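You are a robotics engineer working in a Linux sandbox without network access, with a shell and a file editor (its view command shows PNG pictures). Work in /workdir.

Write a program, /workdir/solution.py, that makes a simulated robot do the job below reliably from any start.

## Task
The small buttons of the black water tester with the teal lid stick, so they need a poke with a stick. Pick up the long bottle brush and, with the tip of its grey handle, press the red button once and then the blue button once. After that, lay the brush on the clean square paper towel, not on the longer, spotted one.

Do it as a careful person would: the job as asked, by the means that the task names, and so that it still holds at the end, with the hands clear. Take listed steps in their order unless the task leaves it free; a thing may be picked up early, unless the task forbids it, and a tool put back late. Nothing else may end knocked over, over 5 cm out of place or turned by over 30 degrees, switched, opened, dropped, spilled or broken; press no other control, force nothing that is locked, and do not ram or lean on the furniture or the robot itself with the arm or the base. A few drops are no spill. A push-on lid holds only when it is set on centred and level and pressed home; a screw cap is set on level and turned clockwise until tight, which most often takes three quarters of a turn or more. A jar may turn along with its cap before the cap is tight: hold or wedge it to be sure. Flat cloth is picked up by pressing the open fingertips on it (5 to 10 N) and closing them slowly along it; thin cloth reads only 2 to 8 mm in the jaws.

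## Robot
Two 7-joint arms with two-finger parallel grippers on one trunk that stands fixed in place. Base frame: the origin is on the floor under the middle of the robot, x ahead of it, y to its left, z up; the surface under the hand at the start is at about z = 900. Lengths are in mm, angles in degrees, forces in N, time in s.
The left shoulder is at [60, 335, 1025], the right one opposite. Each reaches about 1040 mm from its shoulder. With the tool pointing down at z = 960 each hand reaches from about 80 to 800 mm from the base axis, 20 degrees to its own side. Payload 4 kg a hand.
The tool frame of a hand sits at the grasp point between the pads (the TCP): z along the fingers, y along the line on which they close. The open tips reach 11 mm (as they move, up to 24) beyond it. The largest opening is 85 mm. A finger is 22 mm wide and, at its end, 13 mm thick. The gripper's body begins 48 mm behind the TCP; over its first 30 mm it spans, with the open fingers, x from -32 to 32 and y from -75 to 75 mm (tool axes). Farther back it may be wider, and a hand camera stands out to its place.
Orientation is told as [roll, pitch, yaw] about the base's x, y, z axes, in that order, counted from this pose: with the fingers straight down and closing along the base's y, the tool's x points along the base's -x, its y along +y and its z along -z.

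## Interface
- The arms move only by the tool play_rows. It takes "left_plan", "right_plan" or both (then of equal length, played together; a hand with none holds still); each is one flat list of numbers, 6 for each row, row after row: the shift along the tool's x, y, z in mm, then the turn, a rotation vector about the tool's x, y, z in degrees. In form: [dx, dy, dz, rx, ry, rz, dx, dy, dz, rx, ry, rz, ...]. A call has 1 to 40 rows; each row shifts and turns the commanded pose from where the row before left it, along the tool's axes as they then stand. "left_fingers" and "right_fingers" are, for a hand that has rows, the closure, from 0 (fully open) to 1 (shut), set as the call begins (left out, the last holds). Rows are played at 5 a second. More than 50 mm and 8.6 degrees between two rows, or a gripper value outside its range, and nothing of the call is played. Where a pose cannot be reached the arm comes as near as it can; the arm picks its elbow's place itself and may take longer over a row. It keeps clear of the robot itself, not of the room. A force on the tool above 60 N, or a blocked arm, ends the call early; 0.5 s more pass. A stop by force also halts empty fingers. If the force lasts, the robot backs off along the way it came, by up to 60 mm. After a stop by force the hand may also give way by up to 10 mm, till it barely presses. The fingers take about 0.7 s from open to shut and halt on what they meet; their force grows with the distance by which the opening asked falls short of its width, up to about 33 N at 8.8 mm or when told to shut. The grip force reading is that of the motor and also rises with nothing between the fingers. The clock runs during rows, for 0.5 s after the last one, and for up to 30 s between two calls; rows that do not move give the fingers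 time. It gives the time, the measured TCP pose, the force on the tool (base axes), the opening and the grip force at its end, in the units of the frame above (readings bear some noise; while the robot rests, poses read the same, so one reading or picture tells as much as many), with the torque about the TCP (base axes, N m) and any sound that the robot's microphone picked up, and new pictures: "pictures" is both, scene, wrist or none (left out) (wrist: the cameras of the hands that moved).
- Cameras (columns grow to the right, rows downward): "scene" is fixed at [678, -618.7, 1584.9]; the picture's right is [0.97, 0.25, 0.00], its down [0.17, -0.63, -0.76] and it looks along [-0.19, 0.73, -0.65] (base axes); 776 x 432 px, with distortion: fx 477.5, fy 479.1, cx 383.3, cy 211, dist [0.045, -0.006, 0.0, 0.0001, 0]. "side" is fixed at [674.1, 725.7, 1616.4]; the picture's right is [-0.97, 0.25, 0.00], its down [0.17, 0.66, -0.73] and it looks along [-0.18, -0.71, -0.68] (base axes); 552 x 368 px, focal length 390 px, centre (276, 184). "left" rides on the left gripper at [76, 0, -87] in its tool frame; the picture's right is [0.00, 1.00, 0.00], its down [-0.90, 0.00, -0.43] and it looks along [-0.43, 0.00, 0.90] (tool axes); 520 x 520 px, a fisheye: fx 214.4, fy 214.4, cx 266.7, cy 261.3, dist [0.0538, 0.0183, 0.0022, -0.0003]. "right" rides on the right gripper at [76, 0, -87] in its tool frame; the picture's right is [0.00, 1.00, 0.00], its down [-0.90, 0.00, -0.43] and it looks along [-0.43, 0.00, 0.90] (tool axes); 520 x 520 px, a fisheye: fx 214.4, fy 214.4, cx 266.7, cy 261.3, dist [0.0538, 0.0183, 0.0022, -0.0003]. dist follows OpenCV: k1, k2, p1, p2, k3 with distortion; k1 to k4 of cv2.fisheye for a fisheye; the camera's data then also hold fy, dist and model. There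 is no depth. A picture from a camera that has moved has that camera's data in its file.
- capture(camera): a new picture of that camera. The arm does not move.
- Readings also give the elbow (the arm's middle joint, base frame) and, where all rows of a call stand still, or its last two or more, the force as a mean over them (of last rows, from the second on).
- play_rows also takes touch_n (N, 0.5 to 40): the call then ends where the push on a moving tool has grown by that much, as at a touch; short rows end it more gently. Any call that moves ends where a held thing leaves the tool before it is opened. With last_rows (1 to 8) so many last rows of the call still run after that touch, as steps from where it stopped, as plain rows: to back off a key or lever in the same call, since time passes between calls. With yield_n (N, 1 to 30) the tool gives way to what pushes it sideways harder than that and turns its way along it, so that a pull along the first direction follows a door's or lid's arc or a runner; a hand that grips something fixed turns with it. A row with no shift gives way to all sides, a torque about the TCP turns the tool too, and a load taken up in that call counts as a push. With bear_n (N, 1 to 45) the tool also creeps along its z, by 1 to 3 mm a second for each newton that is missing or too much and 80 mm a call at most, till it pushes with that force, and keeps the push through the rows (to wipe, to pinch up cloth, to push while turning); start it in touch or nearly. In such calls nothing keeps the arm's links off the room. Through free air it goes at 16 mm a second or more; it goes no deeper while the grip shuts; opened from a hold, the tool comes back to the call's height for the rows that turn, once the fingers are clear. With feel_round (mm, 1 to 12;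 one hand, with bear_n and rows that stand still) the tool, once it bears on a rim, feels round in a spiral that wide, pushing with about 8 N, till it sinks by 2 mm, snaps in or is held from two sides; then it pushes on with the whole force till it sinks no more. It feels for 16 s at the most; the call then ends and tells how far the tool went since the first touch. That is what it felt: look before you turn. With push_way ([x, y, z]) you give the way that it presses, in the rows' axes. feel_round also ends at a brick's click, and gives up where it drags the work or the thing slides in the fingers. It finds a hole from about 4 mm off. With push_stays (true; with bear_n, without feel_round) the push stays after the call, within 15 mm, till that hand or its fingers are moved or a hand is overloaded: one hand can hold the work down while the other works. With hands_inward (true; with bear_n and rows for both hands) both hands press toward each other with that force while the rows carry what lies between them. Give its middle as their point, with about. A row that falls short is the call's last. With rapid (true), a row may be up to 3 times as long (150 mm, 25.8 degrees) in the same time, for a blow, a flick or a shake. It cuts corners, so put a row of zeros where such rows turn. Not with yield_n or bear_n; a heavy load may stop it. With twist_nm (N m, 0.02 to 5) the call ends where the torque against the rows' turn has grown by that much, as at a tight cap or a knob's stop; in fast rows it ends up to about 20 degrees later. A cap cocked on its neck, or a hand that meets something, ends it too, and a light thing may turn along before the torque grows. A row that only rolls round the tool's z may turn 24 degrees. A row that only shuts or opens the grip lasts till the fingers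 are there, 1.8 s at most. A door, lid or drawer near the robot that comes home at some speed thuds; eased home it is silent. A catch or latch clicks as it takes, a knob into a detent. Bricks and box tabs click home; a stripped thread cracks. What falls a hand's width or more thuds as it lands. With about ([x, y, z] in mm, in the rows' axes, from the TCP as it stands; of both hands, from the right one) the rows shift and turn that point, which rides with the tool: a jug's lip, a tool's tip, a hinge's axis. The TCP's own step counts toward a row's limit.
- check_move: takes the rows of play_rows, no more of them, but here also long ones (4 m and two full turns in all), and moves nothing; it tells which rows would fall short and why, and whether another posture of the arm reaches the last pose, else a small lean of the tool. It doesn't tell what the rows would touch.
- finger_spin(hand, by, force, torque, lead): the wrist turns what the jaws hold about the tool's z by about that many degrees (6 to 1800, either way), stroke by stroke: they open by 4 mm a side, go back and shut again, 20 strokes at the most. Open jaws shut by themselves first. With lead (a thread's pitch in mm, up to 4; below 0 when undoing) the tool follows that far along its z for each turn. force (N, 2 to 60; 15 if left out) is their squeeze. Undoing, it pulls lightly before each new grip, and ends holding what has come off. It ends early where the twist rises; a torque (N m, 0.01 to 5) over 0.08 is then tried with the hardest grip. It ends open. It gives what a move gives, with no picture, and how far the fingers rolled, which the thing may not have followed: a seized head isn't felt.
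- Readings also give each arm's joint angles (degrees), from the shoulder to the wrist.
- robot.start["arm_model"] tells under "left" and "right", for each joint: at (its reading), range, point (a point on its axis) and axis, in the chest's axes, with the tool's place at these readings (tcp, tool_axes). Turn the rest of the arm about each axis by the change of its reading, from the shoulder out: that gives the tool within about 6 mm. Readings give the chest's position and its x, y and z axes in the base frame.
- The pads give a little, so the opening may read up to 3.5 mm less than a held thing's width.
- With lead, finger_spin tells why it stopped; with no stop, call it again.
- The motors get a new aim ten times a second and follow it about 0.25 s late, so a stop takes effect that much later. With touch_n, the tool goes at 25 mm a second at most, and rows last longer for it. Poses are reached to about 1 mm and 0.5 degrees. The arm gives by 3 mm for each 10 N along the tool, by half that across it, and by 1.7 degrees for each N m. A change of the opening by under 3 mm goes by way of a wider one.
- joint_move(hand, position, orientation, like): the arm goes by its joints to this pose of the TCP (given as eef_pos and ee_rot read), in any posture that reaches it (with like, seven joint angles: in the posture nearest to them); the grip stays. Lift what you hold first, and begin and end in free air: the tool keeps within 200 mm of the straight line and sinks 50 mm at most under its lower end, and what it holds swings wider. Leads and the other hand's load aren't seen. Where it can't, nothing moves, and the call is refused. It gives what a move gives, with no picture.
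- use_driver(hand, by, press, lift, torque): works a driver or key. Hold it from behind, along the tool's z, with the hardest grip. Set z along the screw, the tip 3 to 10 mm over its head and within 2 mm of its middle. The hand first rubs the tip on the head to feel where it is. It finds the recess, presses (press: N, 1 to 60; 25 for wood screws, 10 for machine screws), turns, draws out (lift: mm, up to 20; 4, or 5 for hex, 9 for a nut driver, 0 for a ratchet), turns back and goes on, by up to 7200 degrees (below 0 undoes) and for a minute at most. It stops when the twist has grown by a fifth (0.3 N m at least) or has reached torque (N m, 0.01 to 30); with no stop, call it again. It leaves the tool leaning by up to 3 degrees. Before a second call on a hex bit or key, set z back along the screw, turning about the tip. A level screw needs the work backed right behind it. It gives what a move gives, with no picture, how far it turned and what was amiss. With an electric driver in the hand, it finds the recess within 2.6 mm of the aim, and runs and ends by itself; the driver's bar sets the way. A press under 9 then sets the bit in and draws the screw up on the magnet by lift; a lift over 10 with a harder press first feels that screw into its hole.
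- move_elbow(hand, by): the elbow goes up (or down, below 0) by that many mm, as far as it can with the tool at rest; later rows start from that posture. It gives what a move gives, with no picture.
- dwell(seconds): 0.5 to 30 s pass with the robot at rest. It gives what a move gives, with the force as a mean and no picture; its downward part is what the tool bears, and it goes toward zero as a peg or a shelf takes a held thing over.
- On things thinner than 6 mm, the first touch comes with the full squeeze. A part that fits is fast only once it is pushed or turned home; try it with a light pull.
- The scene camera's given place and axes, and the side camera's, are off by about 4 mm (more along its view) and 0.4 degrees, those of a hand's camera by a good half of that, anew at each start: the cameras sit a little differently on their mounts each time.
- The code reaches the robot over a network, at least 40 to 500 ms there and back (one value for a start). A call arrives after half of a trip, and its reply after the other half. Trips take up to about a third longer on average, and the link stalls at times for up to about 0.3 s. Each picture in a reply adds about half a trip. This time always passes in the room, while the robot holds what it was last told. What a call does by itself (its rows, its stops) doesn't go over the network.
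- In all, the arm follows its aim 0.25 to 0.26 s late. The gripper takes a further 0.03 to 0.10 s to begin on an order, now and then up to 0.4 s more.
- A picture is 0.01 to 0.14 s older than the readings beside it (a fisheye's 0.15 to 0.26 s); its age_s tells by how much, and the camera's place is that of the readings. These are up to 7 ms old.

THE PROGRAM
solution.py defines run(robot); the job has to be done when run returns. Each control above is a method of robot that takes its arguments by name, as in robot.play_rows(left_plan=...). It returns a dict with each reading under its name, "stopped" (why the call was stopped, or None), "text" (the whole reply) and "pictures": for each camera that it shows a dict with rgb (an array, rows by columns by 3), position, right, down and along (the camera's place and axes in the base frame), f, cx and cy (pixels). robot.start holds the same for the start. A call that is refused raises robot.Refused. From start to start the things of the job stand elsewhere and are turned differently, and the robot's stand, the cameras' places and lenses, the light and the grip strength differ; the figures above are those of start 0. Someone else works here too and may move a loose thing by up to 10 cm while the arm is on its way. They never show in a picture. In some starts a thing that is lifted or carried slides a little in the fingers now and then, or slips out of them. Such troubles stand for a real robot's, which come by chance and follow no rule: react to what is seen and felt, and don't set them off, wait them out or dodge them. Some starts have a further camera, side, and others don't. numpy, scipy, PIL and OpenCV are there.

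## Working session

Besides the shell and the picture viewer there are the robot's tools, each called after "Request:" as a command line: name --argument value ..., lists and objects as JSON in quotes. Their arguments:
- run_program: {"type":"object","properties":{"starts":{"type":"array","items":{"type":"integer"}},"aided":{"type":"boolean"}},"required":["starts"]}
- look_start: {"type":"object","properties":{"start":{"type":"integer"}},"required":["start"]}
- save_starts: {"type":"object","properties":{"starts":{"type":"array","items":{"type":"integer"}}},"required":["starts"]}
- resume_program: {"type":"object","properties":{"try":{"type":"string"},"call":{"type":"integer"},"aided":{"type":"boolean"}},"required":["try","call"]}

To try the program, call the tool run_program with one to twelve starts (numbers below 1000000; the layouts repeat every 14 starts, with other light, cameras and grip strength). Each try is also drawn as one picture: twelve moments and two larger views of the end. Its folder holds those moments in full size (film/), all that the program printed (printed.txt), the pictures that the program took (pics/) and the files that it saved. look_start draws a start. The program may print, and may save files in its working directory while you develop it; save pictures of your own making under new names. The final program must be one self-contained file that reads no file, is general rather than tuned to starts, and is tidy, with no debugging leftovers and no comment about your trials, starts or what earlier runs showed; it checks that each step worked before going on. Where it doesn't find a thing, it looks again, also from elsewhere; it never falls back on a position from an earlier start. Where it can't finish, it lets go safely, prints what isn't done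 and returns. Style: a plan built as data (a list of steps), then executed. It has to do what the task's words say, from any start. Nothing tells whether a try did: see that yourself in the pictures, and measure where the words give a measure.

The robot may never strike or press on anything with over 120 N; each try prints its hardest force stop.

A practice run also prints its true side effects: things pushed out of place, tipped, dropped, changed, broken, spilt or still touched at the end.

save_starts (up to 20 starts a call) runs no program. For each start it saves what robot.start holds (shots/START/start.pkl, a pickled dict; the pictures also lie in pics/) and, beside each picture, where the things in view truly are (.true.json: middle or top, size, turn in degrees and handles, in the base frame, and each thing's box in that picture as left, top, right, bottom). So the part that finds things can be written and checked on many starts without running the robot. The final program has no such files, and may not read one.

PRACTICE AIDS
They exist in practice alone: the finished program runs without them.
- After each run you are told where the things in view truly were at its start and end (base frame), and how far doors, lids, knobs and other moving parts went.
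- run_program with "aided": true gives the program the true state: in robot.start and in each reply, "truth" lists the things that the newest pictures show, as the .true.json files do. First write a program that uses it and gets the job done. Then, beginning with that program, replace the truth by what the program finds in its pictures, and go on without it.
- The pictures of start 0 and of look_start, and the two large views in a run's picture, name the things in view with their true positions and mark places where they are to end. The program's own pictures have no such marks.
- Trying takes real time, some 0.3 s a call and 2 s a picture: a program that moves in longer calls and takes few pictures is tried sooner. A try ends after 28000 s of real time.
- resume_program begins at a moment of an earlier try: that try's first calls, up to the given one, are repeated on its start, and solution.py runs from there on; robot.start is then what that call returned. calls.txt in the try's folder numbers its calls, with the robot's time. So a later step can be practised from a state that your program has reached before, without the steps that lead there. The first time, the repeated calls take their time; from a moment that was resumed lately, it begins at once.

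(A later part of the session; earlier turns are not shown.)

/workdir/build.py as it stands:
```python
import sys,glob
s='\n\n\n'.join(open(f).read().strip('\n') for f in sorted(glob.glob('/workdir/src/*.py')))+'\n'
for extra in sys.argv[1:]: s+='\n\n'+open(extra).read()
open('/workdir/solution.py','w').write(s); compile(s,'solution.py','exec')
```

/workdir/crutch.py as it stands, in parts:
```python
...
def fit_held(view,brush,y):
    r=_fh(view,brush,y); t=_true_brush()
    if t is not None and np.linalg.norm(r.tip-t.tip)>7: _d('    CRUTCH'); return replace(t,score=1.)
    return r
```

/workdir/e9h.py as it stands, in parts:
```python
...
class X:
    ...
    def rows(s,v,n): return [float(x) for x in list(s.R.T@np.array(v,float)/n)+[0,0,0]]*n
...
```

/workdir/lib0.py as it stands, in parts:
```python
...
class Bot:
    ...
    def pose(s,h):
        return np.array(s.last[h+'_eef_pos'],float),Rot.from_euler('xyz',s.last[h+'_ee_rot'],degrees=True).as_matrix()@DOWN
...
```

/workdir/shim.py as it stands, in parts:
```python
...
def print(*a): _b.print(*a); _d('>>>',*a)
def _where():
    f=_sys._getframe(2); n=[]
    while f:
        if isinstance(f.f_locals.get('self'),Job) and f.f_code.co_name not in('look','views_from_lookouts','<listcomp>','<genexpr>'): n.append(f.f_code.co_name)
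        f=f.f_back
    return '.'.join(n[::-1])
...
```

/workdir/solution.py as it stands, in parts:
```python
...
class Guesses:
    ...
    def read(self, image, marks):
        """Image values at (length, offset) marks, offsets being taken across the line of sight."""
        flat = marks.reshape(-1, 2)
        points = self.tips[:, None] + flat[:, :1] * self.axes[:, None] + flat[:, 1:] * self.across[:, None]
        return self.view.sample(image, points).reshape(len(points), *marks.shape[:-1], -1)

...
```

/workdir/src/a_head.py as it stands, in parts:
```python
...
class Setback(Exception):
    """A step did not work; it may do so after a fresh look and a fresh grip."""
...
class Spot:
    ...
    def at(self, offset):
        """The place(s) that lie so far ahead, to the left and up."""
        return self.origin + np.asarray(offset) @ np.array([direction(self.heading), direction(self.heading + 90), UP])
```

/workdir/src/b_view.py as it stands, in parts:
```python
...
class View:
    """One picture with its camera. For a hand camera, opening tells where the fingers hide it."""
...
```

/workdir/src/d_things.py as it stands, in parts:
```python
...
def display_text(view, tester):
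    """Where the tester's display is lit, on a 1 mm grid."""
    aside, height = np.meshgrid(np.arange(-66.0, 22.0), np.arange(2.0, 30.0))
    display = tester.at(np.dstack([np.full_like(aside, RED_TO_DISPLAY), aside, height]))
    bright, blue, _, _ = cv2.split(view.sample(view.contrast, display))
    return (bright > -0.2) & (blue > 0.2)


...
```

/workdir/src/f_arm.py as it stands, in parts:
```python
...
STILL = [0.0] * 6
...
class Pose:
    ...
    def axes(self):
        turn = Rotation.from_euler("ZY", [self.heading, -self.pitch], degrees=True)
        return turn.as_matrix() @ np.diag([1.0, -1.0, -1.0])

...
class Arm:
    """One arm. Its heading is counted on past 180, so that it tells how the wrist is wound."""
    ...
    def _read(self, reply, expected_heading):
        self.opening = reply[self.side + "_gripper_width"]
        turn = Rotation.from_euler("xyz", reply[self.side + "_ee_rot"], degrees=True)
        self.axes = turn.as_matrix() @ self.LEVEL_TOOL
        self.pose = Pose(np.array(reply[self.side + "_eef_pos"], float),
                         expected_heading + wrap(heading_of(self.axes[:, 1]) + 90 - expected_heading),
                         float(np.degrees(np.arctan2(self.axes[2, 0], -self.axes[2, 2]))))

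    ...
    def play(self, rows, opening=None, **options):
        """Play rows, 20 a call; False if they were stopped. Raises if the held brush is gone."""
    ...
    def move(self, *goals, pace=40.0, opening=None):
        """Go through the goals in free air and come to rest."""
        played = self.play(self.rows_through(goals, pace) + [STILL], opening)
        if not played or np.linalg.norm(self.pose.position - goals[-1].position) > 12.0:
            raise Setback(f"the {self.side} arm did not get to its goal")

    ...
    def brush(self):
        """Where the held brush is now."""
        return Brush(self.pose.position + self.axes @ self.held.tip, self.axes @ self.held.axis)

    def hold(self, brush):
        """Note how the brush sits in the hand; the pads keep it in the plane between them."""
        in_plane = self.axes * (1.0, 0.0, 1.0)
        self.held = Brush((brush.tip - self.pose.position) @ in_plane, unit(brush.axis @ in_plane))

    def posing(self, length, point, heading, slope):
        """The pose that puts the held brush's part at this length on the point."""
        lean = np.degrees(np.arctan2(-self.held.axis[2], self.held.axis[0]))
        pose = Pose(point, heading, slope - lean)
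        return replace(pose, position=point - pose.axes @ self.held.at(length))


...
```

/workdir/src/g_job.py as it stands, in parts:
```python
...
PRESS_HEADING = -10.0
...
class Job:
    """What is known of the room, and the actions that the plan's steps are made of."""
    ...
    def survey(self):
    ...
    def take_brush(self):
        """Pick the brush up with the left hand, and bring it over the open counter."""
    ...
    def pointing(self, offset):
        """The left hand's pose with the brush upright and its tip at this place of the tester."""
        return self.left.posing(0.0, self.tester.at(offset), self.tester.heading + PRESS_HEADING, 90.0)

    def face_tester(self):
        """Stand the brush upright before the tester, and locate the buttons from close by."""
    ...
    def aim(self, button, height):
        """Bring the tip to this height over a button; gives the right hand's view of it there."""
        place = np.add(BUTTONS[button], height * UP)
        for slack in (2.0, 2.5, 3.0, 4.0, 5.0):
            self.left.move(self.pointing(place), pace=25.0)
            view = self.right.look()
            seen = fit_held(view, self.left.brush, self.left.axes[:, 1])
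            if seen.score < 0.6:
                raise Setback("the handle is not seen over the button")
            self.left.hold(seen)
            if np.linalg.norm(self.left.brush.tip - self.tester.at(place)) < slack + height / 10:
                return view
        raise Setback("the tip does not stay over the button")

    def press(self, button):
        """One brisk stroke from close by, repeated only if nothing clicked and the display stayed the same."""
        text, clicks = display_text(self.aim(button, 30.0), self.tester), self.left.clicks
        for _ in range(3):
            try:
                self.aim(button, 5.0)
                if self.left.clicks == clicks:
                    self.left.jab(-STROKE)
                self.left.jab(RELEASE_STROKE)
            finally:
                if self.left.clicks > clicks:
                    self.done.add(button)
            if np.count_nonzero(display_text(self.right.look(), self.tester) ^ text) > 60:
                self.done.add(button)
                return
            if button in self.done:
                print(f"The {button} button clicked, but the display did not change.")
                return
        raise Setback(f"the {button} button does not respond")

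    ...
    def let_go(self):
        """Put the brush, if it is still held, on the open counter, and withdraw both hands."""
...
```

```bash
cd /workdir && for r in runs/0{05,06,07,08,09,10,11,12}_* ; do echo "== $r"; wc -l $r/printed.txt; head -c 1500 $r/printed.txt; done
```

```text
== runs/005_start13
30 runs/005_start13/printed.txt
start 65.2 z 1052.4 F [-0.1, 0.3, 0.1] btn -0.0 heard None lit 0 
near 66.6 z 1043.9 F [0.2, -0.1, -0.6] btn -0.0 heard None lit 0 
0 67.6 z 1042.6 F [0.5, -0.6, -0.6] btn -0.0 heard None lit 0 
1 68.8 z 1041.0 F [0.0, 0.0, -0.6] btn -0.0 heard None lit 0 
2 69.8 z 1041.4 F [0.6, -0.5, -1.0] btn -0.0 heard None lit 0 
3 70.8 z 1040.9 F [-0.6, -0.2, -1.7] btn -0.0 heard None lit 0 
4 71.8 z 1040.3 F [-0.1, -0.2, 0.2] btn 0.2 heard None lit 0 
5 72.8 z 1040.3 F [0.6, 0.5, -0.6] btn 0.2 heard None lit 0 
6 73.9 z 1039.5 F [0.3, -0.1, 0.6] btn 0.9 heard None lit 0 
7 75.2 z 1038.8 F [0.6, -0.4, -0.5] btn 1.6 heard None lit 223 
8 76.1 z 1037.9 F [0.7, 0.3, 1.1] btn 2.3 heard click lit 254 
9 77.1 z 1037.5 F [-0.7, -0.6, 0.7] btn 2.9 heard None lit 254 
10 78.1 z 1037.3 F [-1.1, -0.1, 2.3] btn 3.0 heard None lit 237 
11 79.1 z 1037.3 F [0.5, -0.5, 2.2] btn 3.0 heard None lit 243 
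12 80.1 z 1037.3 F [-0.5, 0.0, 3.0] btn 3.0 heard None lit 260 
13 81.1 z 1037.3 F [-0.3, 0.7, 3.8] btn 3.0 heard None lit 256 
14 82.1 z 1037.2 F [-1.1, 0.7, 5.5] btn 3.0 heard None lit 248 
15 83.1 z 1037.2 F [-1.1, 0.7, 5.2] btn 3.0 heard None lit 241 
off 84.5 z 1047.4 F [0.1, 0.1, -0.6] btn -0.0 heard None lit 244 
touch 88.0 z 1037.5 F [-1.0, 0.4, 1.8] btn 2.6 heard click lit 0 stopped in row 13 (left hand): the force on the tool changed by as much as was asked; the commanded pose now lies on the row's line, as far along as the tool got
nts allow a turn about the tool's z of: [50.0, -360.0]
chest po== runs/006_start13
18 runs/006_start13/printed.txt
0 6.0 [(4.7, 'click', 0, 3.0)] after (0, -0.0) None 1048.2
1 8.0 [(5.5, 'click', 1, 3.0)] after (1, -0.0) None 1049.6
2 7.0 [(3.0, 'click', 0, 3.0), (5.2, None, 0, 3.0)] after (0, -0.0) None 1049.1
3 10.0 [(6.7, 'click', 1, 3.0)] after (1, -0.0) None 1048.7
4 7.5 [(1.6, 'click', 1, 1.9), (2.4, None, 1, 3.0), (5.1, None, 1, 3.0)] after (1, -0.0) None 1049.8
5 9.0 [(3.1, 'click', 0, 3.0), (5.3, None, 0, 3.0)] after (0, -0.0) None 1049.3
6 6.0 [(4.6, 'click', 1, 3.0)] after (1, -0.0) None 1049.0
7 8.0 [(5.6, 'click', 0, 3.0)] after (1, -0.0) None 1048.4
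8 7.0 [(2.8, 'click', 0, 3.0), (4.7, None, 0, 3.0)] after (0, -0.0) None 1049.5
9 10.0 [(8.2, 'click', 1, 3.0)] after (1, -0.0) None 1049.0
10 7.5 [(0.9, None, 0, 1.4), (2.8, 'click', 0, 3.0), (5.5, None, 0, 3.0)] after (0, -0.0) None 1049.4
11 6.0 [(4.0, 'click', 1, 3.0)] after (1, -0.0) None 1049.3
12 6.0 [(4.3, 'click', 0, 3.0)] after (0, -0.0) None 1048.9
13 8.0 [(4.8, 'click', 1, 3.0)] after (1, -0.0) None 1049.5
14 4.0 [(3.9, 'click', 0, 3.0)] after (0, -0.0) None 1048.8
15 10.0 [(7.5, 'click', 1, 3.0)] after (1, -0.0) None 1049.3
16 4.5 [(0.5, 'click', 0, 1.8), (3.6, None, 0, 3.0)] after (0, -0.0) None 1049.4
17 6.0 [(3.8, 'click', 1, 3.0)] after (1, -0.0) None 1048.9
== runs/007_start13
26 runs/007_start13/printed.txt
0 ['R', 'blue>N'] red> dark click
1 ['R', 'blue>N'] red> X click
2 ['blue>N'] red> dark click
3 ['R', 'blue>N'] red> dark click
4 ['X', 'blue>N'] red> dark click
5 ['R', 'blue>Y'] red> dark click
6 ['R', 'blue>N'] red> dark click
7 ['R', 'blue>N'] red> dark click
8 ['R', 'blue>N'] red> dark click
9 ['R', 'blue>N'] red> dark click
10 ['R', 'blue>N'] red> dark click
11 ['R', 'blue>N'] red> dark click
12 ['R', 'blue>N'] red> dark click
13 ['X', 'blue>Y'] red> dark click
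14 ['X', 'blue>N'] red> dark click
15 ['dark', 'X', 'blue>N'] red> dark click
16 ['R', 'blue>N'] red> dark click
17 ['R', 'blue>N'] red> dark click
18 ['R', 'blue>Y'] red> dark click
19 ['R', 'blue>Y'] red> dark click
20 ['dark', 'R', 'blue>N'] red> dark click
21 ['R', 'blue>N'] red> dark click
22 ['R', 'blue>N'] red> N None
23 ['blue>N'] red> N None
24 ['blue>N'] red> N None
25 ['blue>N'] red> Y None
== runs/008_start13
3 runs/008_start13/printed.txt
1 .....D...D.........D.D....DD.D........D.D..D...... [1.5 2.6 4.6]
2 ......D...D.......D..............D...D.D..D....D.. [1.2  3.15 4.7 ]
4 D........D..D..D.........................D........ [1.3 2.8 4.3]
== runs/009_start13
3 runs/009_start13/printed.txt
three in one click, click, click R
bN>- -RbN>- RbN>- RbN>- RbN>- RbN>- RbN>- RbN>- RbN>- RbN>- RbN>- RbN>- RbN>R bN>- RbN>- -RbN>- -RbN>R bN>R bN>R bN>- RbN>R bN>- -RbN>- RbN>- RbN>R bN>R bN>- -RbN>R bN>- -RbN>R bN>- -RbN>- --RbN>- RbN>- RbN>- -RbN>- 
0.1 -0.0 -0.0 -0.0 -0.0 -0.0 -0.0 0.2 -0.0 -0.0 -0.0 -0.0 0.7 0.0 0.5 -0.0 0.6 -0.0 -0.0 0.5 -0.0 -0.0 0.3 -0.0 -0.0 -0.0 -0.0 -0.0 0.5 -0.0
== runs/010_start13
5 runs/010_start13/printed.txt
pitch+14 [-40.  83.] ....D.....DD..................
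pitch-14 [-40.  55.] D....................D.......D
side14 [-40.  69.] D.D..D.....D....DD..DD....D.D.
offcentre ...D...D..D....D.D....DD.DD...
slow DD.......D....D.D.....D.D.....
== runs/011_start13
44 runs/011_start13/printed.txt
0 [-0.0, -0.0, -0.0, -0.0, -0.0, -0.0] 1043.2 1043.2 0 0 
1 [-0.0, -0.0, -0.0, -0.0, -0.0, -0.0] 1042.5 1042.5 0 0 
2 [-0.0, -0.0, -0.0, -0.0, -0.0, -0.0] 1041.9 1041.9 0 0 
3 [-0.0, -0.0, -0.0, -0.0, -0.0, -0.0] 1041.9 1041.9 0 0 
4 [-0.0, -0.0, -0.0, -0.0, -0.0, -0.0] 1041.9 1041.9 0 0 
5 [-0.0, -0.0, -0.0, -0.0, -0.0, -0.0] 1041.9 1041.9 0 0 
6 [-0.0, -0.0, -0.0, -0.0, -0.0, -0.0] 1040.8 1040.8 0 0 
7 [-0.0, -0.0, -0.0, -0.0, -0.0, -0.0] 1040.8 1040.8 0 0 
8 [-0.0, -0.0, -0.0, -0.0, -0.0, -0.0] 1040.8 1040.8 0 0 
9 [0.5, 0.5, 0.5, 0.5, 0.5, 0.5] 1039.8 1039.8 0 0 
10 [0.5, 0.5, 0.5, 0.5, 0.5, 0.5] 1039.8 1039.8 0 0 
11 [0.5, 0.5, 0.5, 0.5, 0.5, 0.5] 1039.8 1039.8 0 0 
12 [0.5, 0.5, 0.5, 0.5, 0.5, 0.5] 1039.8 1039.8 0 0 
13 [0.5, 0.5, 0.5, 0.5, 0.5, 0.5] 1039.8 1039.8 0 0 
14 [0.5, 0.5, 0.5, 0.5, 0.5, 0.5] 1039.8 1039.8 0 0 
15 [-0.0, -0.0, -0.0, -0.0, -0.0, -0.0] 1040.4 1040.4 0 0 
16 [-0.0, -0.0, -0.0, -0.0, -0.0, -0.0] 1040.4 1040.4 0 0 
17 [-0.0, -0.0, -0.0, -0.0, -0.0, -0.0] 1040.5 1040.6 0 0 
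18 [-0.0, -0.0, -0.0, -0.0, -0.0, -0.0] 1041.6 1041.6 0 0 
19 [-0.0, -0.0, -0.0, -0.0, -0.0, -0.0] 1041.6 1041.6 0 0 
20 [-0.0, -0.0, -0.0, -0.0, -0.0, -0.0] 1041.6 1041.6 0 0 
21 [-0.0, -0.0, -0.0, -0.0, -0.0, -0.0] 1042.2 1042.2 0 0 
22 [-0.0, -0.0, -0.0, -0.0, -0.0, -0.0] 1042.5 1042.5 0 0 
23 [-0.0, -0.0, -0.0, -0.0, -0.0, -0.0] 1042.5 1042.5 0 0 
24 [-0.0, -0.0, -0.0, -0.0, -0.0, -0.0] 1042.5 1042.5 0 0 
25 [-0.0, -0.0, -0.0, -0.0, -0.0, -0.0] 1041.2 1041.3 0 0 
26 [-0.0, -0== runs/012_start13
5 runs/012_start13/printed.txt
1 .............2n2n....D....DD
3 ..............DDDD..D.DDDD
6 ..............D.D.........
14 ..........................
30 ..........................
```

```bash
cd /workdir && for r in runs/0{13,14,15,16,17,18,19,22,24}_* ; do echo "== $r"; head -c 1100 $r/printed.txt; done; tail -22 runs/011_start13/printed.txt | head -3
```

```text
== runs/013_start4
5 ..DD........3....3.. [1.6  2.75 3.9 ]
7 .......D......2..3.. [1.9  3.75 6.5 ]
9 ..2.3............... [4.4  6.55 7.6 ]
11 ...2...23........... [5.   7.85 9.1 ]
[4, 3, 3, 3, 4, 3, 3, 4, 3, 3, 3, 3, 4, 3, 4, 4, 4, 4, 4, 3]
== runs/014_start4
Traceback (most recent call last):
  File "solution.py", line 94, in run
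    x.scan({'slow':(4,x.rows([0,0,-11],5)+[0.]*6,{}),
    ~~~~~~^^^^^^^^^^^^^^^^^^^^^^^^^^^^^^^^^^^^^^^^^^^
  File "solution.py", line 89, in scan
    for k,(h,down,kw) in modes.items(): res[k].append(s.cycle(h,down,**kw))
                                                      ~~~~~~~^^^^^^^^^^^^^
  File "solution.py", line 82, in cycle
    s.play(s.rows(s.red()+[0,0,h]-s.tip(),1)== runs/015_start4
Traceback (most recent call last):
  File "solution.py", line 94, in run
    x.scan({'slow':(4,x.rows([0,0,-11],5)+[0.]*6,{}),
    ~~~~~~^^^^^^^^^^^^^^^^^^^^^^^^^^^^^^^^^^^^^^^^^^^
  File "solution.py", line 89, in scan
    for k,(h,down,kw) in modes.items(): res[k].append(s.cycle(h,down,**kw))
                                                      ~~~~~~~^^^^^^^^^^^^^
  File "solution.py", line 83, in cycle
    s.play(down,**kw); c1=s.n(); F=s.b.last[== runs/016_start4
[-22.6, 47.6, -67.9, 97.5, -57.0, -43.8, 84.3]
slow ............ [2.7  4.95 8.5 ]
bear8 .D....D..... [4.1  7.05 8.3 ]
touch ...........D [-1.7 -0.6  0.3]
fast ........... [ 6.3  8.  23.6]
[-16.0, 39.2, -51.6, 102.3, -37.7, -40.3, 56.1] (np.float64(-9.94108907268159), np.float64(74.4057862043391))
Traceback (most recent call last):
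  File "solution.py", line 95, in run
    x.scan({'slow':(4,lambda:(x.rows([0,0,-11],5)+[0.]*6,{})),
    ~~~~~~^^^^^^^^^^^^^^^^^^^^^^^^^^^^^^^^^^^^^^^^^^^^^^^^^^^^
[-22.5, 47.8, -68.3, 97.5, -57.2, -44.6, 85.0]
slow ...................D.................... [3.5 4.7 6.5]
mid .......D................................ [4.7  6.15 8.2 ]
fast ....................................[020n]... [6.1  7.45 9.1 ]
[-21.6, 64.8, -65.3, 110.3, -7.9, -70.6, 58.3] (np.float64(-10.10005147771746), np.float64(88.700007917327))
== runs/018_start13
[36.0, 37.0, 26.5, 86.6, -153.3, 5.9, 137.4]
slow ..................D........D..........D. [2.6 3.9 5.9]
mid ........................................ [3.9  5.35 7.5 ]
[53.2, 51.3, 56.1, 97.7, -165.5, 33.4, 128.4] (np.float64(-9.92690562982108), np.float64(77.30226456554382))
== runs/019_start13
[-5.0, 40.9, -16.3, 77.6, -75.7, 24.1, 99.8]
[-1.4  1.7 -2.7  1.4 -3.7 -2.   5.9]
[ 0.3  1.6  0.1 -0.1  0.3 -0.4  0. ]
[ 1.1  1.4  1.6 -0.9  2.   0.6 -3. ]
slow .........................D.....D.D.. [2.9 3.7 5.4]
slow-rot ....D..DD....D......D........D...... [1.5 3.8 5.6]
slow-rot550 D..............D........D...D.D..... [2.4 3.9 5.8]
[-16.0, 47.1, -36.8, 79.4, -71.2, 13.8, 106.5] (np.float64(-39.90878578752701), np.float64(66.5038612648891))
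== runs/022_start13
[-5.7, 41.3, -17.1, 77.3, -75.1, 24.4, 99.4]
up3 ..............R..R........................
up10 ...P....................................
up45 ........................................
[-8.5, 47.6, -17.2, 89.6, -127.3, 45.6, 155.9] (np.float64(-40.20161119634176), np.float64(85.80022946465517))
== runs/024_start20
the tip does not stay over the button
d12/1 ....P[20].... F4 d17/2 .....P... F11 d17/1 ......... F10 d23/2 ......... F17 w 24.2
== runs/024_start22
the tip does not stay over the button
d12/1 . F4 d17/2 . F7 d17/1 . F8 d23/2 . F14 w 24.4
== runs/024_start23
the tip does not stay over the button
d12/1 ...P.. F7 d17/2 ...... F12 d17/1 ..... F13 d23/2 ..... F19 w 23.9
== runs/024_start24
d12/1 .......... F4 d17/2 P...P...P. F7 d17/1 .......... F6 d23/2 ..P....... F13 w 24.5
== runs/024_start27
d12/1 .......... F7 d17/2 .......P.. F10 d17/1 .......... F10 d23/2 .......... F15 w 24.0
== runs/024_start28
the tip does not stay over the button
d12/1  F6 d17/2  F0 d17/1  F0 d23/2  F0 w 24.3
== runs/024_start29
d12/1 .......... F6 d17/2 .......... F9 d17/1 .......... F9 d23/2 .......P.. F13 w 24.0
== runs/024_start31
d12/1 P[20]......... F5 d17/2 .........P F9 d17/1 .......... F9 d23/2 .......... F16 w 23.8
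22 [-0.0, -0.0, -0.0, -0.0, -0.0, -0.0] 1042.5 1042.5 0 0 
23 [-0.0, -0.0, -0.0, -0.0, -0.0, -0.0] 1042.5 1042.5 0 0 
24 [-0.0, -0.0, -0.0, -0.0, -0.0, -0.0] 1042.5 1042.5 0 0 
```

```bash
cd /workdir && cat > x3.py <<'EOF'
def run(robot):
    job=Job(robot); out=[]
    for _ in range(5):
        try: job.survey(); job.take_brush(); job.face_tester(); job.aim('red',30.); break
        except Setback as e: job.let_go()
    L=job.left; rng=np.random.default_rng(int(abs(job.tester.origin[0]*1e4)))
    def look():
        r=robot.capture(camera='right'); tr=r['truth']; tr=tr['things'] if isinstance(tr,dict) else tr
        t=[t for t in tr if t['name']=='bottle brush'][0]; v=View(r['pictures']['right'],85,job.right.mount_offset)
        return int(display_text(v,job.tester).sum()>60),t['handles'][0][2]-55-L.pose.position[2],v
    try:
        s,dz,v=look()
        for i in range(180):
            h=rng.uniform(-2,6); st=(18,25,32)[i%3]
            if i%6==0:
                seen=fit_held(v,L.brush,L.axes[:,1])
                if seen.score>.6: L.hold(seen)
            c0=L.clicks
            g=job.pointing((0,0,h)); g.position[2]=969+h-dz
            L.move(g,pace=25.); h=L.pose.position[2]+dz-969; z0=L.pose.position[2]; hv=L.brush.tip[2]-969
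            u=np.r_[L.axes[2],0,0,0]
            r=robot.play_rows(left_plan=np.ravel([-st*u,STILL,STILL]).tolist()); c1=(r.get('heard') or '').count('click'); L._read(r,L.pose.heading); z1=L.pose.position[2]
            L.play([42*u]); b,dz,v=look()
            out.append((h,st,b!=s,c1,L.clicks-c0,r['left_force'][2],z0-z1,L.opening,hv)); s=b
    except Setback as e: print(e)
    np.savetxt('res.txt',out,'%.1f'); print(len(out))
EOF
python build.py x3.py
```

```text
(no output)
```

Request:
run_program --starts '[21,31,20,23,27,30]' --aided true

```text
start 21: the program ran to its end; ended at 657 s after 649 calls; force stops 0; side effects: bottle brush is still touched; pressed on bench with the arm or base; picture: runs/027_start21/film.png
truly, at the start (base frame, mm): bottle brush middle [543.0, 133.0, 932.0], turned 173.0 degrees; power button middle [830.0, 55.0, 966.0], slid to -0.0 (shut 0.0, open 3.0); zero button middle [830.0, 98.0, 966.0], slid to -0.0 (shut 0.0, open 3.0); spare paper towel middle [500.0, 350.0, 900.0]; chlorine comparator middle [678.0, 454.0, 947.0], turned -96.0 degrees; pool thermometer middle [730.0, -178.0, 907.0], turned -70.0 degrees
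truly, at the end (base frame, mm): bottle brush middle [830.0, 63.0, 1134.0], turned -77.0 degrees; power button middle [830.0, 55.0, 966.0], slid to -0.0 (shut 0.0, open 3.0); zero button middle [830.0, 98.0, 966.0], slid to -0.0 (shut 0.0, open 3.0); spare paper towel middle [500.0, 350.0, 900.0]; read button middle [830.0, 5.0, 966.0], slid to -0.0 (shut 0.0, open 3.0); photometer lid middle [901.0, 140.0, 991.0], turned to -0.0 degrees (shut 0.0, open 88.0); photometer middle [880.0, 80.0, 957.0], turned -90.0 degrees; pool thermometer middle [730.0, -178.0, 907.0], turned -70.0 degrees; spare sample bottle cap middle [850.0, -298.0, 1023.0], turned -84.0 degrees; chlorine tablet middle [710.0, -280.0, 911.0], turned -90.0 degrees; spare sample bottle middle [850.0, -298.0, 964.0], turned -84.0 degrees; tablet tub middle [710.0, -308.0, 930.0], turned -90.0 degrees; chlorine tablet middle [682.0, -308.0, 911.0], turned -90.0 degrees; chlorine tablet middle [710.0, -336.0, 911.0], turned -90.0 degrees; yellow dropper cap middle [790.0, 340.0, 971.0], turned -85.0 degrees; blue dropper cap middle [900.0, 340.0, 971.0], turned -94.0 degrees
truly, parts that move: power button slides from 0 (shut) to 3 (open) mm: -0 at the start, -0 to 3 on the way, -0 at the end; zero button slides from 0 (shut) to 3 (open) mm: -0 at the start, -0 to -0 on the way, -0 at the end; read button slides from 0 (shut) to 3 (open) mm: -0 at the start, -0 to -0 on the way, -0 at the end; photometer lid turns from 0 (shut) to 88 (open) degrees: -0 at the start, -0 to -0 on the way, -0 at the end
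the brush slipped out of the fingers
144

start 31: the program ran to its end; ended at 1000 s after 749 calls; force stops 0; side effects: bottle brush is still touched; picture: runs/027_start31/film.png
truly, at the start (base frame, mm): bottle brush middle [589.0, 140.0, 932.0], turned -159.0 degrees; power button middle [830.0, 55.0, 966.0], slid to -0.0 (shut 0.0, open 3.0); zero button middle [830.0, 98.0, 966.0], slid to -0.0 (shut 0.0, open 3.0); spare paper towel middle [500.0, 350.0, 900.0]; chlorine comparator middle [678.0, 454.0, 947.0], turned -96.0 degrees; yellow dropper cap middle [790.0, 340.0, 971.0], turned -85.0 degrees
truly, at the end (base frame, mm): bottle brush middle [823.0, 49.0, 1174.0], turned 39.0 degrees; power button middle [830.0, 55.0, 966.0], slid to -0.0 (shut 0.0, open 3.0); zero button middle [830.0, 98.0, 966.0], slid to -0.0 (shut 0.0, open 3.0); spare paper towel middle [500.0, 350.0, 900.0]; read button middle [830.0, 5.0, 966.0], slid to -0.0 (shut 0.0, open 3.0); photometer lid middle [901.0, 140.0, 991.0], turned to -0.0 degrees (shut 0.0, open 88.0); photometer middle [880.0, 80.0, 957.0], turned -90.0 degrees; pool thermometer middle [730.0, -211.0, 907.0], turned -70.0 degrees; spare sample bottle cap middle [850.0, -331.0, 1023.0], turned -84.0 degrees; spare sample bottle middle [850.0, -331.0, 964.0], turned -84.0 degrees; tablet tub middle [710.0, -341.0, 930.0], turned -90.0 degrees; yellow dropper cap middle [790.0, 340.0, 971.0], turned -85.0 degrees; blue dropper cap middle [900.0, 340.0, 971.0], turned -94.0 degrees; dpd dye dropper middle [790.0, 340.0, 940.0], turned -85.0 degrees; photometer cord middle [1086.0, -51.0, 929.0]; edta titrant dropper middle [900.0, 340.0, 940.0], turned -94.0 degrees
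truly, parts that move: power button slides from 0 (shut) to 3 (open) mm: -0 at the start, -0 to 3 on the way, -0 at the end; zero button slides from 0 (shut) to 3 (open) mm: -0 at the start, -0 to -0 on the way, -0 at the end; read button slides from 0 (shut) to 3 (open) mm: -0 at the start, -0 to -0 on the way, -0 at the end; photometer lid turns from 0 (shut) to 88 (open) degrees: -0 at the start, -0 to -0 on the way, -0 at the end
180

start 20: the program ran to its end; ended at 659 s after 745 calls; force stops 0; side effects: bottle brush is still touched; picture: runs/027_start20/film.png
truly, at the start (base frame, mm): bottle brush middle [519.0, 183.0, 932.0], turned -21.0 degrees; power button middle [830.0, 105.0, 966.0], slid to -0.0 (shut 0.0, open 3.0); zero button middle [830.0, 148.0, 966.0], slid to -0.0 (shut 0.0, open 3.0); spare paper towel middle [500.0, 400.0, 900.0]; chlorine comparator middle [678.0, 504.0, 947.0], turned -96.0 degrees
truly, at the end (base frame, mm): bottle brush middle [821.0, 104.0, 1182.0], turned 91.0 degrees; power button middle [830.0, 105.0, 966.0], slid to -0.0 (shut 0.0, open 3.0); zero button middle [830.0, 148.0, 966.0], slid to -0.0 (shut 0.0, open 3.0); spare paper towel middle [500.0, 400.0, 900.0]; read button middle [830.0, 55.0, 966.0], slid to -0.0 (shut 0.0, open 3.0); photometer lid middle [901.0, 190.0, 991.0], turned to -0.0 degrees (shut 0.0, open 88.0); photometer middle [880.0, 130.0, 957.0], turned -90.0 degrees; pool thermometer middle [704.0, -100.0, 907.0], turned -70.0 degrees; spare sample bottle cap middle [824.0, -220.0, 1023.0], turned -84.0 degrees; spare sample bottle middle [824.0, -220.0, 964.0], turned -84.0 degrees; chlorine tablet middle [684.0, -202.0, 911.0], turned -90.0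 degrees; tablet tub middle [684.0, -230.0, 930.0], turned -90.0 degrees; chlorine tablet middle [656.0, -230.0, 911.0], turned -90.0 degrees; chlorine tablet middle [684.0, -258.0, 911.0], turned -90.0 degrees; yellow dropper cap middle [790.0, 390.0, 971.0], turned -85.0 degrees; blue dropper cap middle [900.0, 390.0, 971.0], turned -94.0 degrees
truly, parts that move: power button slides from 0 (shut) to 3 (open) mm: -0 at the start, -0 to 3 on the way, -0 at the end; zero button slides from 0 (shut) to 3 (open) mm: -0 at the start, -0 to -0 on the way, -0 at the end; read button slides from 0 (shut) to 3 (open) mm: -0 at the start, -0 to -0 on the way, -0 at the end; photometer lid turns from 0 (shut) to 88 (open) degrees: -0 at the start, -0 to -0 on the way, -0 at the end
180

start 23: the program ran to its end; ended at 482 s after 443 calls; force stops 0; side effects: bottle brush is still touched; picture: runs/027_start23/film.png
truly, at the start (base frame, mm): bottle brush middle [469.0, -58.0, 932.0], turned 102.0 degrees; power button middle [780.0, 105.0, 966.0], slid to -0.0 (shut 0.0, open 3.0); zero button middle [780.0, 148.0, 966.0], slid to -0.0 (shut 0.0, open 3.0); spare paper towel middle [450.0, 400.0, 900.0]; pool thermometer middle [637.0, -100.0, 907.0], turned -70.0 degrees; chlorine tablet middle [617.0, -202.0, 911.0], turned -90.0 degrees; chlorine tablet middle [589.0, -230.0, 911.0], turned -90.0 degrees; tablet tub middle [617.0, -230.0, 930.0], turned -90.0 degrees; chlorine tablet middle [617.0, -258.0, 911.0], turned -90.0 degrees; spare sample bottle cap middle [757.0, -220.0, 1023.0], turned -84.0 degrees; read button middle [780.0, 55.0, 966.0], slid to -0.0 (shut 0.0, open 3.0); spare sample bottle middle [757.0, -220.0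, 964.0], turned -84.0 degrees; top right test bench drawer middle [651.0, -113.0, 769.0], slid to 0.0 (shut 0.0, open 655.0); chlorine comparator middle [628.0, 504.0, 947.0], turned -96.0 degrees; yellow dropper cap middle [740.0, 390.0, 971.0], turned -85.0 degrees
truly, at the end (base frame, mm): bottle brush middle [864.0, 84.0, 1066.0], turned -5.0 degrees; power button middle [780.0, 105.0, 966.0], slid to -0.0 (shut 0.0, open 3.0); zero button middle [780.0, 148.0, 966.0], slid to -0.0 (shut 0.0, open 3.0); spare paper towel middle [450.0, 400.0, 900.0]; read button middle [780.0, 55.0, 966.0], slid to -0.0 (shut 0.0, open 3.0); photometer lid middle [851.0, 190.0, 991.0], turned to -0.0 degrees (shut 0.0, open 88.0); photometer middle [830.0, 130.0, 957.0], turned -90.0 degrees; pool thermometer middle [637.0, -100.0, 907.0], turned -70.0 degrees; spare sample bottle cap middle [757.0, -220.0, 1023.0], turned -84.0 degrees; spare sample bottle middle [757.0, -220.0, 964.0], turned -84.0 degrees; chlorine tablet middle [617.0, -202.0, 911.0], turned -90.0 degrees; tablet tub middle [617.0, -230.0, 930.0], turned -90.0 degrees; chlorine tablet middle [589.0, -230.0, 911.0], turned -90.0 degrees; chlorine tablet middle [617.0, -258.0, 911.0], turned -90.0 degrees; yellow dropper cap middle [740.0, 390.0, 971.0], turned -85.0 degrees; blue dropper cap middle [850.0, 390.0, 971.0], turned -94.0 degrees
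truly, parts that move: power button slides from 0 (shut) to 3 (open) mm: -0 at the start, -0 to 3 on the way, -0 at the end; zero button slides from 0 (shut) to 3 (open) mm: -0 at the start, -0 to -0 on the way, -0 at the end; read button slides from 0 (shut) to 3 (open) mm: -0 at the start, -0 to -0 on the way, -0 at the end; top right test bench drawer slides from 0 (shut) to 655 (open) mm: 0 at the start, 0 to 0 on the way, 0 at the end; photometer lid turns from 0 (shut) to 88 (open) degrees: -0 at the start, -0 to -0 on the way, -0 at the end
the left arm did not get to its goal
104

start 27: the program ran to its end; ended at 421 s after 308 calls; force stops 0; side effects: bottle brush is still touched; picture: runs/027_start27/film.png
truly, at the start (base frame, mm): bottle brush middle [583.0, -4.0, 932.0], turned -168.0 degrees; power button middle [830.0, 105.0, 966.0], slid to -0.0 (shut 0.0, open 3.0); zero button middle [830.0, 148.0, 966.0], slid to -0.0 (shut 0.0, open 3.0); spare paper towel middle [500.0, 400.0, 900.0]; chlorine comparator middle [678.0, 504.0, 947.0], turned -96.0 degrees; yellow dropper cap middle [790.0, 390.0, 971.0], turned -85.0 degrees; chlorine tablet middle [710.0, -296.0, 911.0], turned -90.0 degrees; yellow dropper cap middle [790.0, 460.0, 971.0], turned -82.0 degrees; chlorine tablet middle [682.0, -268.0, 911.0], turned -90.0 degrees; dpd dye dropper middle [790.0, 390.0, 940.0], turned -85.0 degrees; tablet tub middle [710.0, -268.0, 930.0], turned -90.0 degrees; dpd buffer dropper middle [790.0, 460.0, 940.0], turned -82.0 degrees; red dropper cap middle [790.0, 530.0, 971.0], turned -79.0 degrees
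truly, at the end (base frame, mm): bottle brush middle [820.0, 116.0, 1149.0], turned 20.0 degrees; power button middle [830.0, 105.0, 966.0], slid to -0.0 (shut 0.0, open 3.0); zero button middle [830.0, 148.0, 966.0], slid to -0.0 (shut 0.0, open 3.0); spare paper towel middle [500.0, 400.0, 900.0]; read button middle [830.0, 55.0, 966.0], slid to -0.0 (shut 0.0, open 3.0); photometer lid middle [901.0, 190.0, 991.0], turned to -0.0 degrees (shut 0.0, open 88.0); photometer middle [880.0, 130.0, 957.0], turned -90.0 degrees; pool thermometer middle [730.0, -138.0, 907.0], turned -70.0 degrees; spare sample bottle cap middle [850.0, -258.0, 1023.0], turned -84.0 degrees; chlorine tablet middle [710.0, -240.0, 911.0], turned -90.0 degrees; spare sample bottle middle [850.0, -258.0, 964.0], turned -84.0 degrees; tablet tub middle [710.0, -268.0, 930.0], turned -90.0 degrees; chlorine tablet middle [738.0, -268.0, 911.0], turned -90.0 degrees; chlorine tablet middle [682.0, -268.0, 911.0], turned -90.0 degrees; yellow dropper cap middle [790.0, 390.0, 971.0], turned -85.0 degrees; chlorine tablet middle [710.0, -296.0, 911.0], turned -90.0 degrees
truly, parts that move: power button slides from 0 (shut) to 3 (open) mm: -0 at the start, -0 to 3 on the way, -0 at the end; zero button slides from 0 (shut) to 3 (open) mm: -0 at the start, -0 to -0 on the way, -0 at the end; read button slides from 0 (shut) to 3 (open) mm: -0 at the start, -0 to -0 on the way, -0 at the end; photometer lid turns from 0 (shut) to 88 (open) degrees: -0 at the start, -0 to -0 on the way, -0 at the end
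the left arm did not get to its goal
70

start 30: the program ran to its end; ended at 868 s after 746 calls; force stops 0; side effects: bottle brush is still touched; picture: runs/027_start30/film.png
truly, at the start (base frame, mm): bottle brush middle [568.0, -117.0, 932.0], turned 83.0 degrees; power button middle [880.0, 55.0, 966.0], slid to -0.0 (shut 0.0, open 3.0); zero button middle [880.0, 98.0, 966.0], slid to -0.0 (shut 0.0, open 3.0); spare paper towel middle [550.0, 350.0, 900.0]; pool thermometer middle [780.0, -203.0, 907.0], turned -70.0 degrees; chlorine tablet middle [732.0, -333.0, 911.0], turned -90.0 degrees; chlorine tablet middle [760.0, -305.0, 911.0], turned -90.0 degrees; tablet tub middle [760.0, -333.0, 930.0], turned -90.0 degrees
truly, at the end (base frame, mm): bottle brush middle [989.0, 26.0, 1082.0], turned -5.0 degrees; power button middle [880.0, 55.0, 966.0], slid to -0.0 (shut 0.0, open 3.0); zero button middle [880.0, 98.0, 966.0], slid to -0.0 (shut 0.0, open 3.0); spare paper towel middle [550.0, 350.0, 900.0]; read button middle [880.0, 5.0, 966.0], slid to -0.0 (shut 0.0, open 3.0); photometer middle [930.0, 80.0, 957.0], turned -90.0 degrees; photometer lid middle [951.0, 140.0, 991.0], turned to -0.0 degrees (shut 0.0, open 88.0); pool thermometer middle [780.0, -203.0, 907.0], turned -70.0 degrees; spare sample bottle cap middle [900.0, -323.0, 1023.0], turned -84.0 degrees; chlorine tablet middle [760.0, -305.0, 911.0], turned -90.0 degrees; spare sample bottle middle [900.0, -323.0, 964.0], turned -84.0 degrees; tablet tub middle [760.0, -333.0, 930.0], turned -90.0 degrees; chlorine tablet middle [788.0, -333.0, 911.0], turned -90.0 degrees; chlorine tablet middle [732.0, -333.0, 911.0], turned -90.0 degrees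; yellow dropper cap middle [840.0, 340.0, 971.0], turned -85.0 degrees; chlorine tablet middle [760.0, -361.0, 911.0], turned -90.0 degrees
truly, parts that move: power button slides from 0 (shut) to 3 (open) mm: -0 at the start, -0 to 3 on the way, -0 at the end; zero button slides from 0 (shut) to 3 (open) mm: -0 at the start, -0 to -0 on the way, -0 at the end; top right test bench drawer slides from 0 (shut) to 655 (open) mm: 0 at the start, 0 to 0 on the way, 0 at the end; read button slides from 0 (shut) to 3 (open) mm: -0 at the start, -0 to -0 on the way, -0 at the end; second right test bench drawer slides from 0 (shut) to 655 (open) mm: 0 at the start, 0 to 0 on the way, 0 at the end; photometer lid turns from 0 (shut) to 88 (open) degrees: -0 at the start, -0 to -0 on the way, -0 at the end
180
```

```bash
cd /workdir && cat > r3.py <<'EOF'
import numpy as np,glob,sys
A=[]
for f in sorted(sum((glob.glob(f'runs/{r}_*/res.txt') for r in sys.argv[1:]),[])):
    a=np.loadtxt(f); gap=a[:,6]-3-a[:,5]/17; ok=(abs(gap-a[:,0]-2.5)<3.5)&(a[:,5]>2)
    a=np.c_[a,gap]; bad=(a[:,2]==0)|(a[:,3]!=1)|(a[:,4]!=0)
    print(f,len(a),ok.sum(),'w',a[0,7],a[-1,7],'gap-h',np.percentile((gap-a[:,0])[:40],[10,50,90]).round(1),'gap-hv',np.percentile((gap-a[:,8])[:40],[10,50,90]).round(1))
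    print('   ',[(int(i),*a[i,1:5].astype(int).tolist(),round(float(gap[i]),1)) for i in np.nonzero(bad&ok)[0]])
    A.append(a[ok])
a=np.vstack(A); bad=(a[:,2]==0)|(a[:,3]!=1)|(a[:,4]!=0)
for st in np.unique(a[:,1]):
    m=a[:,1]==st; print(st,'F',np.percentile(a[m,5],[0,50,100]),' '.join(f'{h}:{bad[k].sum()}/{k.sum()}' for h in range(-2,16,2) for k in [m&(a[:,-1]>=h)&(a[:,-1]<h+2)] if k.any()))
EOF
python r3.py 027; tail -5 runs/027_start21/calls.txt | cut -c1-300; head -c 600 runs/027_start21/calls.txt
```

```text
runs/027_start20/res.txt 180 67 w 24.3 17.7 gap-h [2.4 3.1 3.9] gap-hv [2.6 3.2 4.7]
    [(22, 25, 0, 1, 0, 2.0), (161, 32, 0, 3, 0, 2.1)]
runs/027_start21/res.txt 144 72 w 24.6 13.7 gap-h [2.6 3.4 4.2] gap-hv [3.7 5.1 5.7]
    [(36, 18, 0, 1, 0, 10.4), (66, 18, 1, 2, 1, 3.4), (67, 25, 0, 4, 1, 5.4)]
runs/027_start23/res.txt 104 60 w 24.4 17.5 gap-h [2.3 3.  3.8] gap-hv [2.7 3.7 4.4]
    [(25, 25, 0, 1, 0, 1.7)]
runs/027_start27/res.txt 70 66 w 23.8 23.8 gap-h [1.9 2.8 3.8] gap-hv [1.9 3.1 3.4]
    [(1, 25, 0, 1, 0, 3.7), (20, 32, 0, 1, 0, 1.7), (33, 18, 0, 1, 0, 2.0)]
runs/027_start30/res.txt 180 63 w 24.2 17.3 gap-h [1.7 3.  3.8] gap-hv [2.5 3.8 5.5]
    []
runs/027_start31/res.txt 180 73 w 23.7 21.0 gap-h [2.3 2.9 3.6] gap-hv [2.3 3.5 4.5]
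    [(68, 32, 1, 2, 0, 9.5), (177, 18, 0, 4, 2, 6.5)]
18.0 F [ 2.3  7.8 14.3] 0:0/9 2:2/29 4:0/25 6:1/39 8:0/25 10:1/7 12:0/1
25.0 F [ 6.5 15.  21.6] -2:0/3 0:2/20 2:1/33 4:1/31 6:0/28 8:0/16 10:0/2
32.0 F [ 2.2 21.4 26.9] 0:1/15 2:1/28 4:0/29 6:0/31 8:1/28 10:0/2
645 653.0 s play_rows
646 654.1 s play_rows
647 654.9 s play_rows
648 655.0 s capture
649 656.6 s play_rows
1 8.2 s joint_move
2 9.2 s play_rows
3 18.1 s joint_move
4 19.1 s play_rows
5 19.2 s capture
6 19.4 s capture
7 19.5 s capture
8 19.6 s capture
9 26.4 s play_rows
10 26.4 s check_move
11 31.0 s play_rows
12 33.0 s play_rows
13 33.1 s capture
14 35.0 s play_rows
15 35.1 s capture
16 38.3 s play_rows
17 38.4 s capture
18 40.6 s play_rows
19 42.0 s play_rows
20 44.0 s play_rows
21 46.0 s play_rows
22 47.3 s play_rows
23 48.3 s play_rows
24 57.7 s joint_move
25 58.9 s play_rows
26 62.8 s joint_move
27 63.8 s play_rows
28 63.9 s capture
29 64.0 s capture
30 64.2 s capture
31 64.3 s capture
32 69.5 
```

View /workdir/runs/027_start21/film.png

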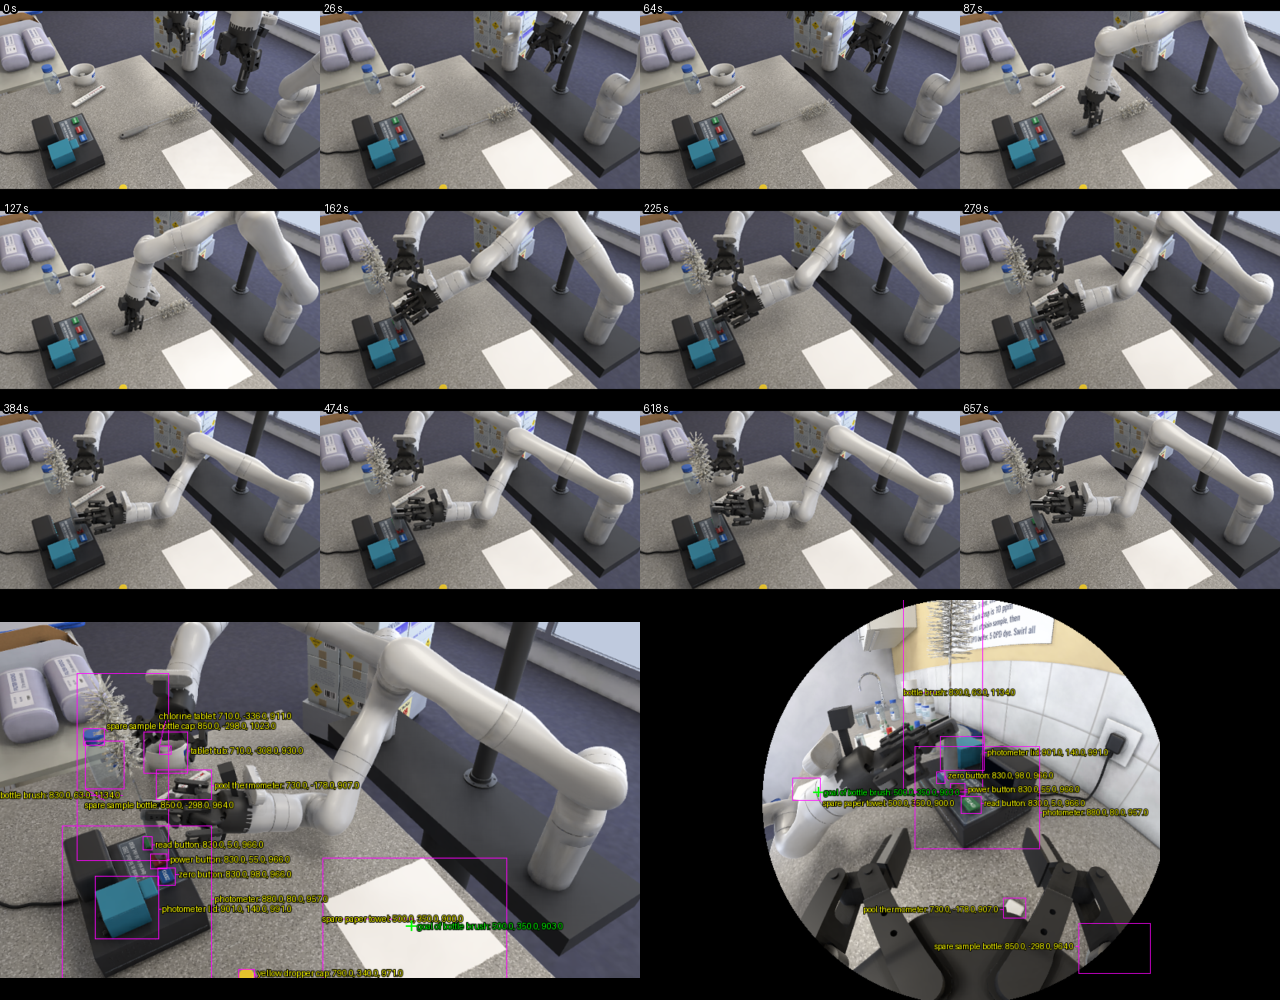

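```bash
cd /workdir && python - <<'EOF'
def sub(f,a,b):
    s=open(f).read(); assert s.count(a)==1,(f,a,s.count(a)); open(f,'w').write(s.replace(a,b))
g='src/g_job.py'
sub(g,'''        return self.left.posing(0.0, self.tester.at(offset), self.tester.heading + PRESS_HEADING, 90.0)
''','''        pose = self.left.posing(0.0, self.tester.at(offset), self.tester.heading + PRESS_HEADING, 90.0)
        if not 35.0 < pose.pitch < 93.0:
            raise Setback("the brush has turned too far in the fingers")
        return pose
''')
sub(g,'for slack in (2.0, 2.5, 3.0, 4.0, 5.0):','for slack in (2.0, 2.5, 3.0, 4.0, 6.0):')
sub(g,'''            if np.linalg.norm(self.left.brush.tip - self.tester.at(place)) < slack + height / 10:
''','''            miss = self.left.brush.tip - self.tester.at(place)
            if np.linalg.norm(miss * (1.0, 1.0, 2.0)) < slack + height / 5:
''')
sub(g,'self.aim(button, 5.0)','self.aim(button, 2.0)')
EOF
grep -h "slipped" -B1 runs/02[0-7]*/dev.txt | grep -v ">>>" | cut -c1-110; grep -l slipped runs/*/printed.txt
```

```text
[54.2] take_brush play_ l n=7 p=[ 408  189 1041] F=[-0.3, 0.5, -0.6] w=0.0 q=[-24  20 -62  95  18  76 -31]  st
--
[413.2] take_brush.pick_up play_ l n=4 p=[410 184 957] F=[0.2, 0.9, 0.2] w=0.1 q=[  9  28 -17  92   4  78 -18]
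--
[453.7] lay_on_towel play_ l n=10 p=[ 389  524 1040] F=[-1.0, -1.1, 0.1] w=0.0 q=[-31  11   0  95   0  74  79]
--
[539.5] take_brush play_ l n=15 p=[ 423  282 1022] F=[-0.3, 0.3, 0.5] w=0.0 q=[31 20 23 90  2 84 35]  stopped 
--
[49.0] take_brush play_ l n=20 p=[ 641   61 1040] F=[0.3, -1.4, 0.5] w=0.0 q=[ 23  40 -14  53  19  78 134] e=[
--
[46.6] take_brush play_ l n=20 p=[644  96 987] F=[-0.5, -1.7, 1.2] w=0.1 q=[ 14  37 -19  70  19  60 152] e=[ 3
runs/021_start4/printed.txt
runs/023_start21/printed.txt
runs/026_start21/printed.txt
runs/027_start21/printed.txt
```

```bash
cd /workdir && cat > x4.py <<'EOF'
_play=Arm.play; _X=dict(done=False)
def _play2(s,rows,opening=None,**o):
    if 'phase' not in _X: _X['phase']=PHASE[tuple(np.round(s.robot.start['left_eef_pos'][:1]))] if 0 else int(abs(s.robot.start['right_eef_pos'][0])*10)%6
    if s.side=='left' and s.held is not None and not _X['done']:
        w=_where(); j=_S['job']; ph=_X['phase']
        hit={0:w=='face_tester',1:w=='face_tester',2:w=='press.aim',3:w=='press.aim',4:w=='press.aim' and 'red' in j.done,5:w=='lay_on_towel'}[ph]
        if hit:
            _X['done']=True; n=max(1,int(len(rows)*(0.6,1,0.5,1,0.6,0.3)[ph])); print('FORCED DROP phase',ph)
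            _play(s,rows[:n]); h=s.held; s.held=None; _play(s,[STILL]*2,40.); s.held=h
            return _play(s,[STILL]*4,0.)
    return _play(s,rows,opening,**o)
Arm.play=_play2
ATTEMPTS=4
EOF
python build.py shim.py x4.py
```

```text
(no output)
```

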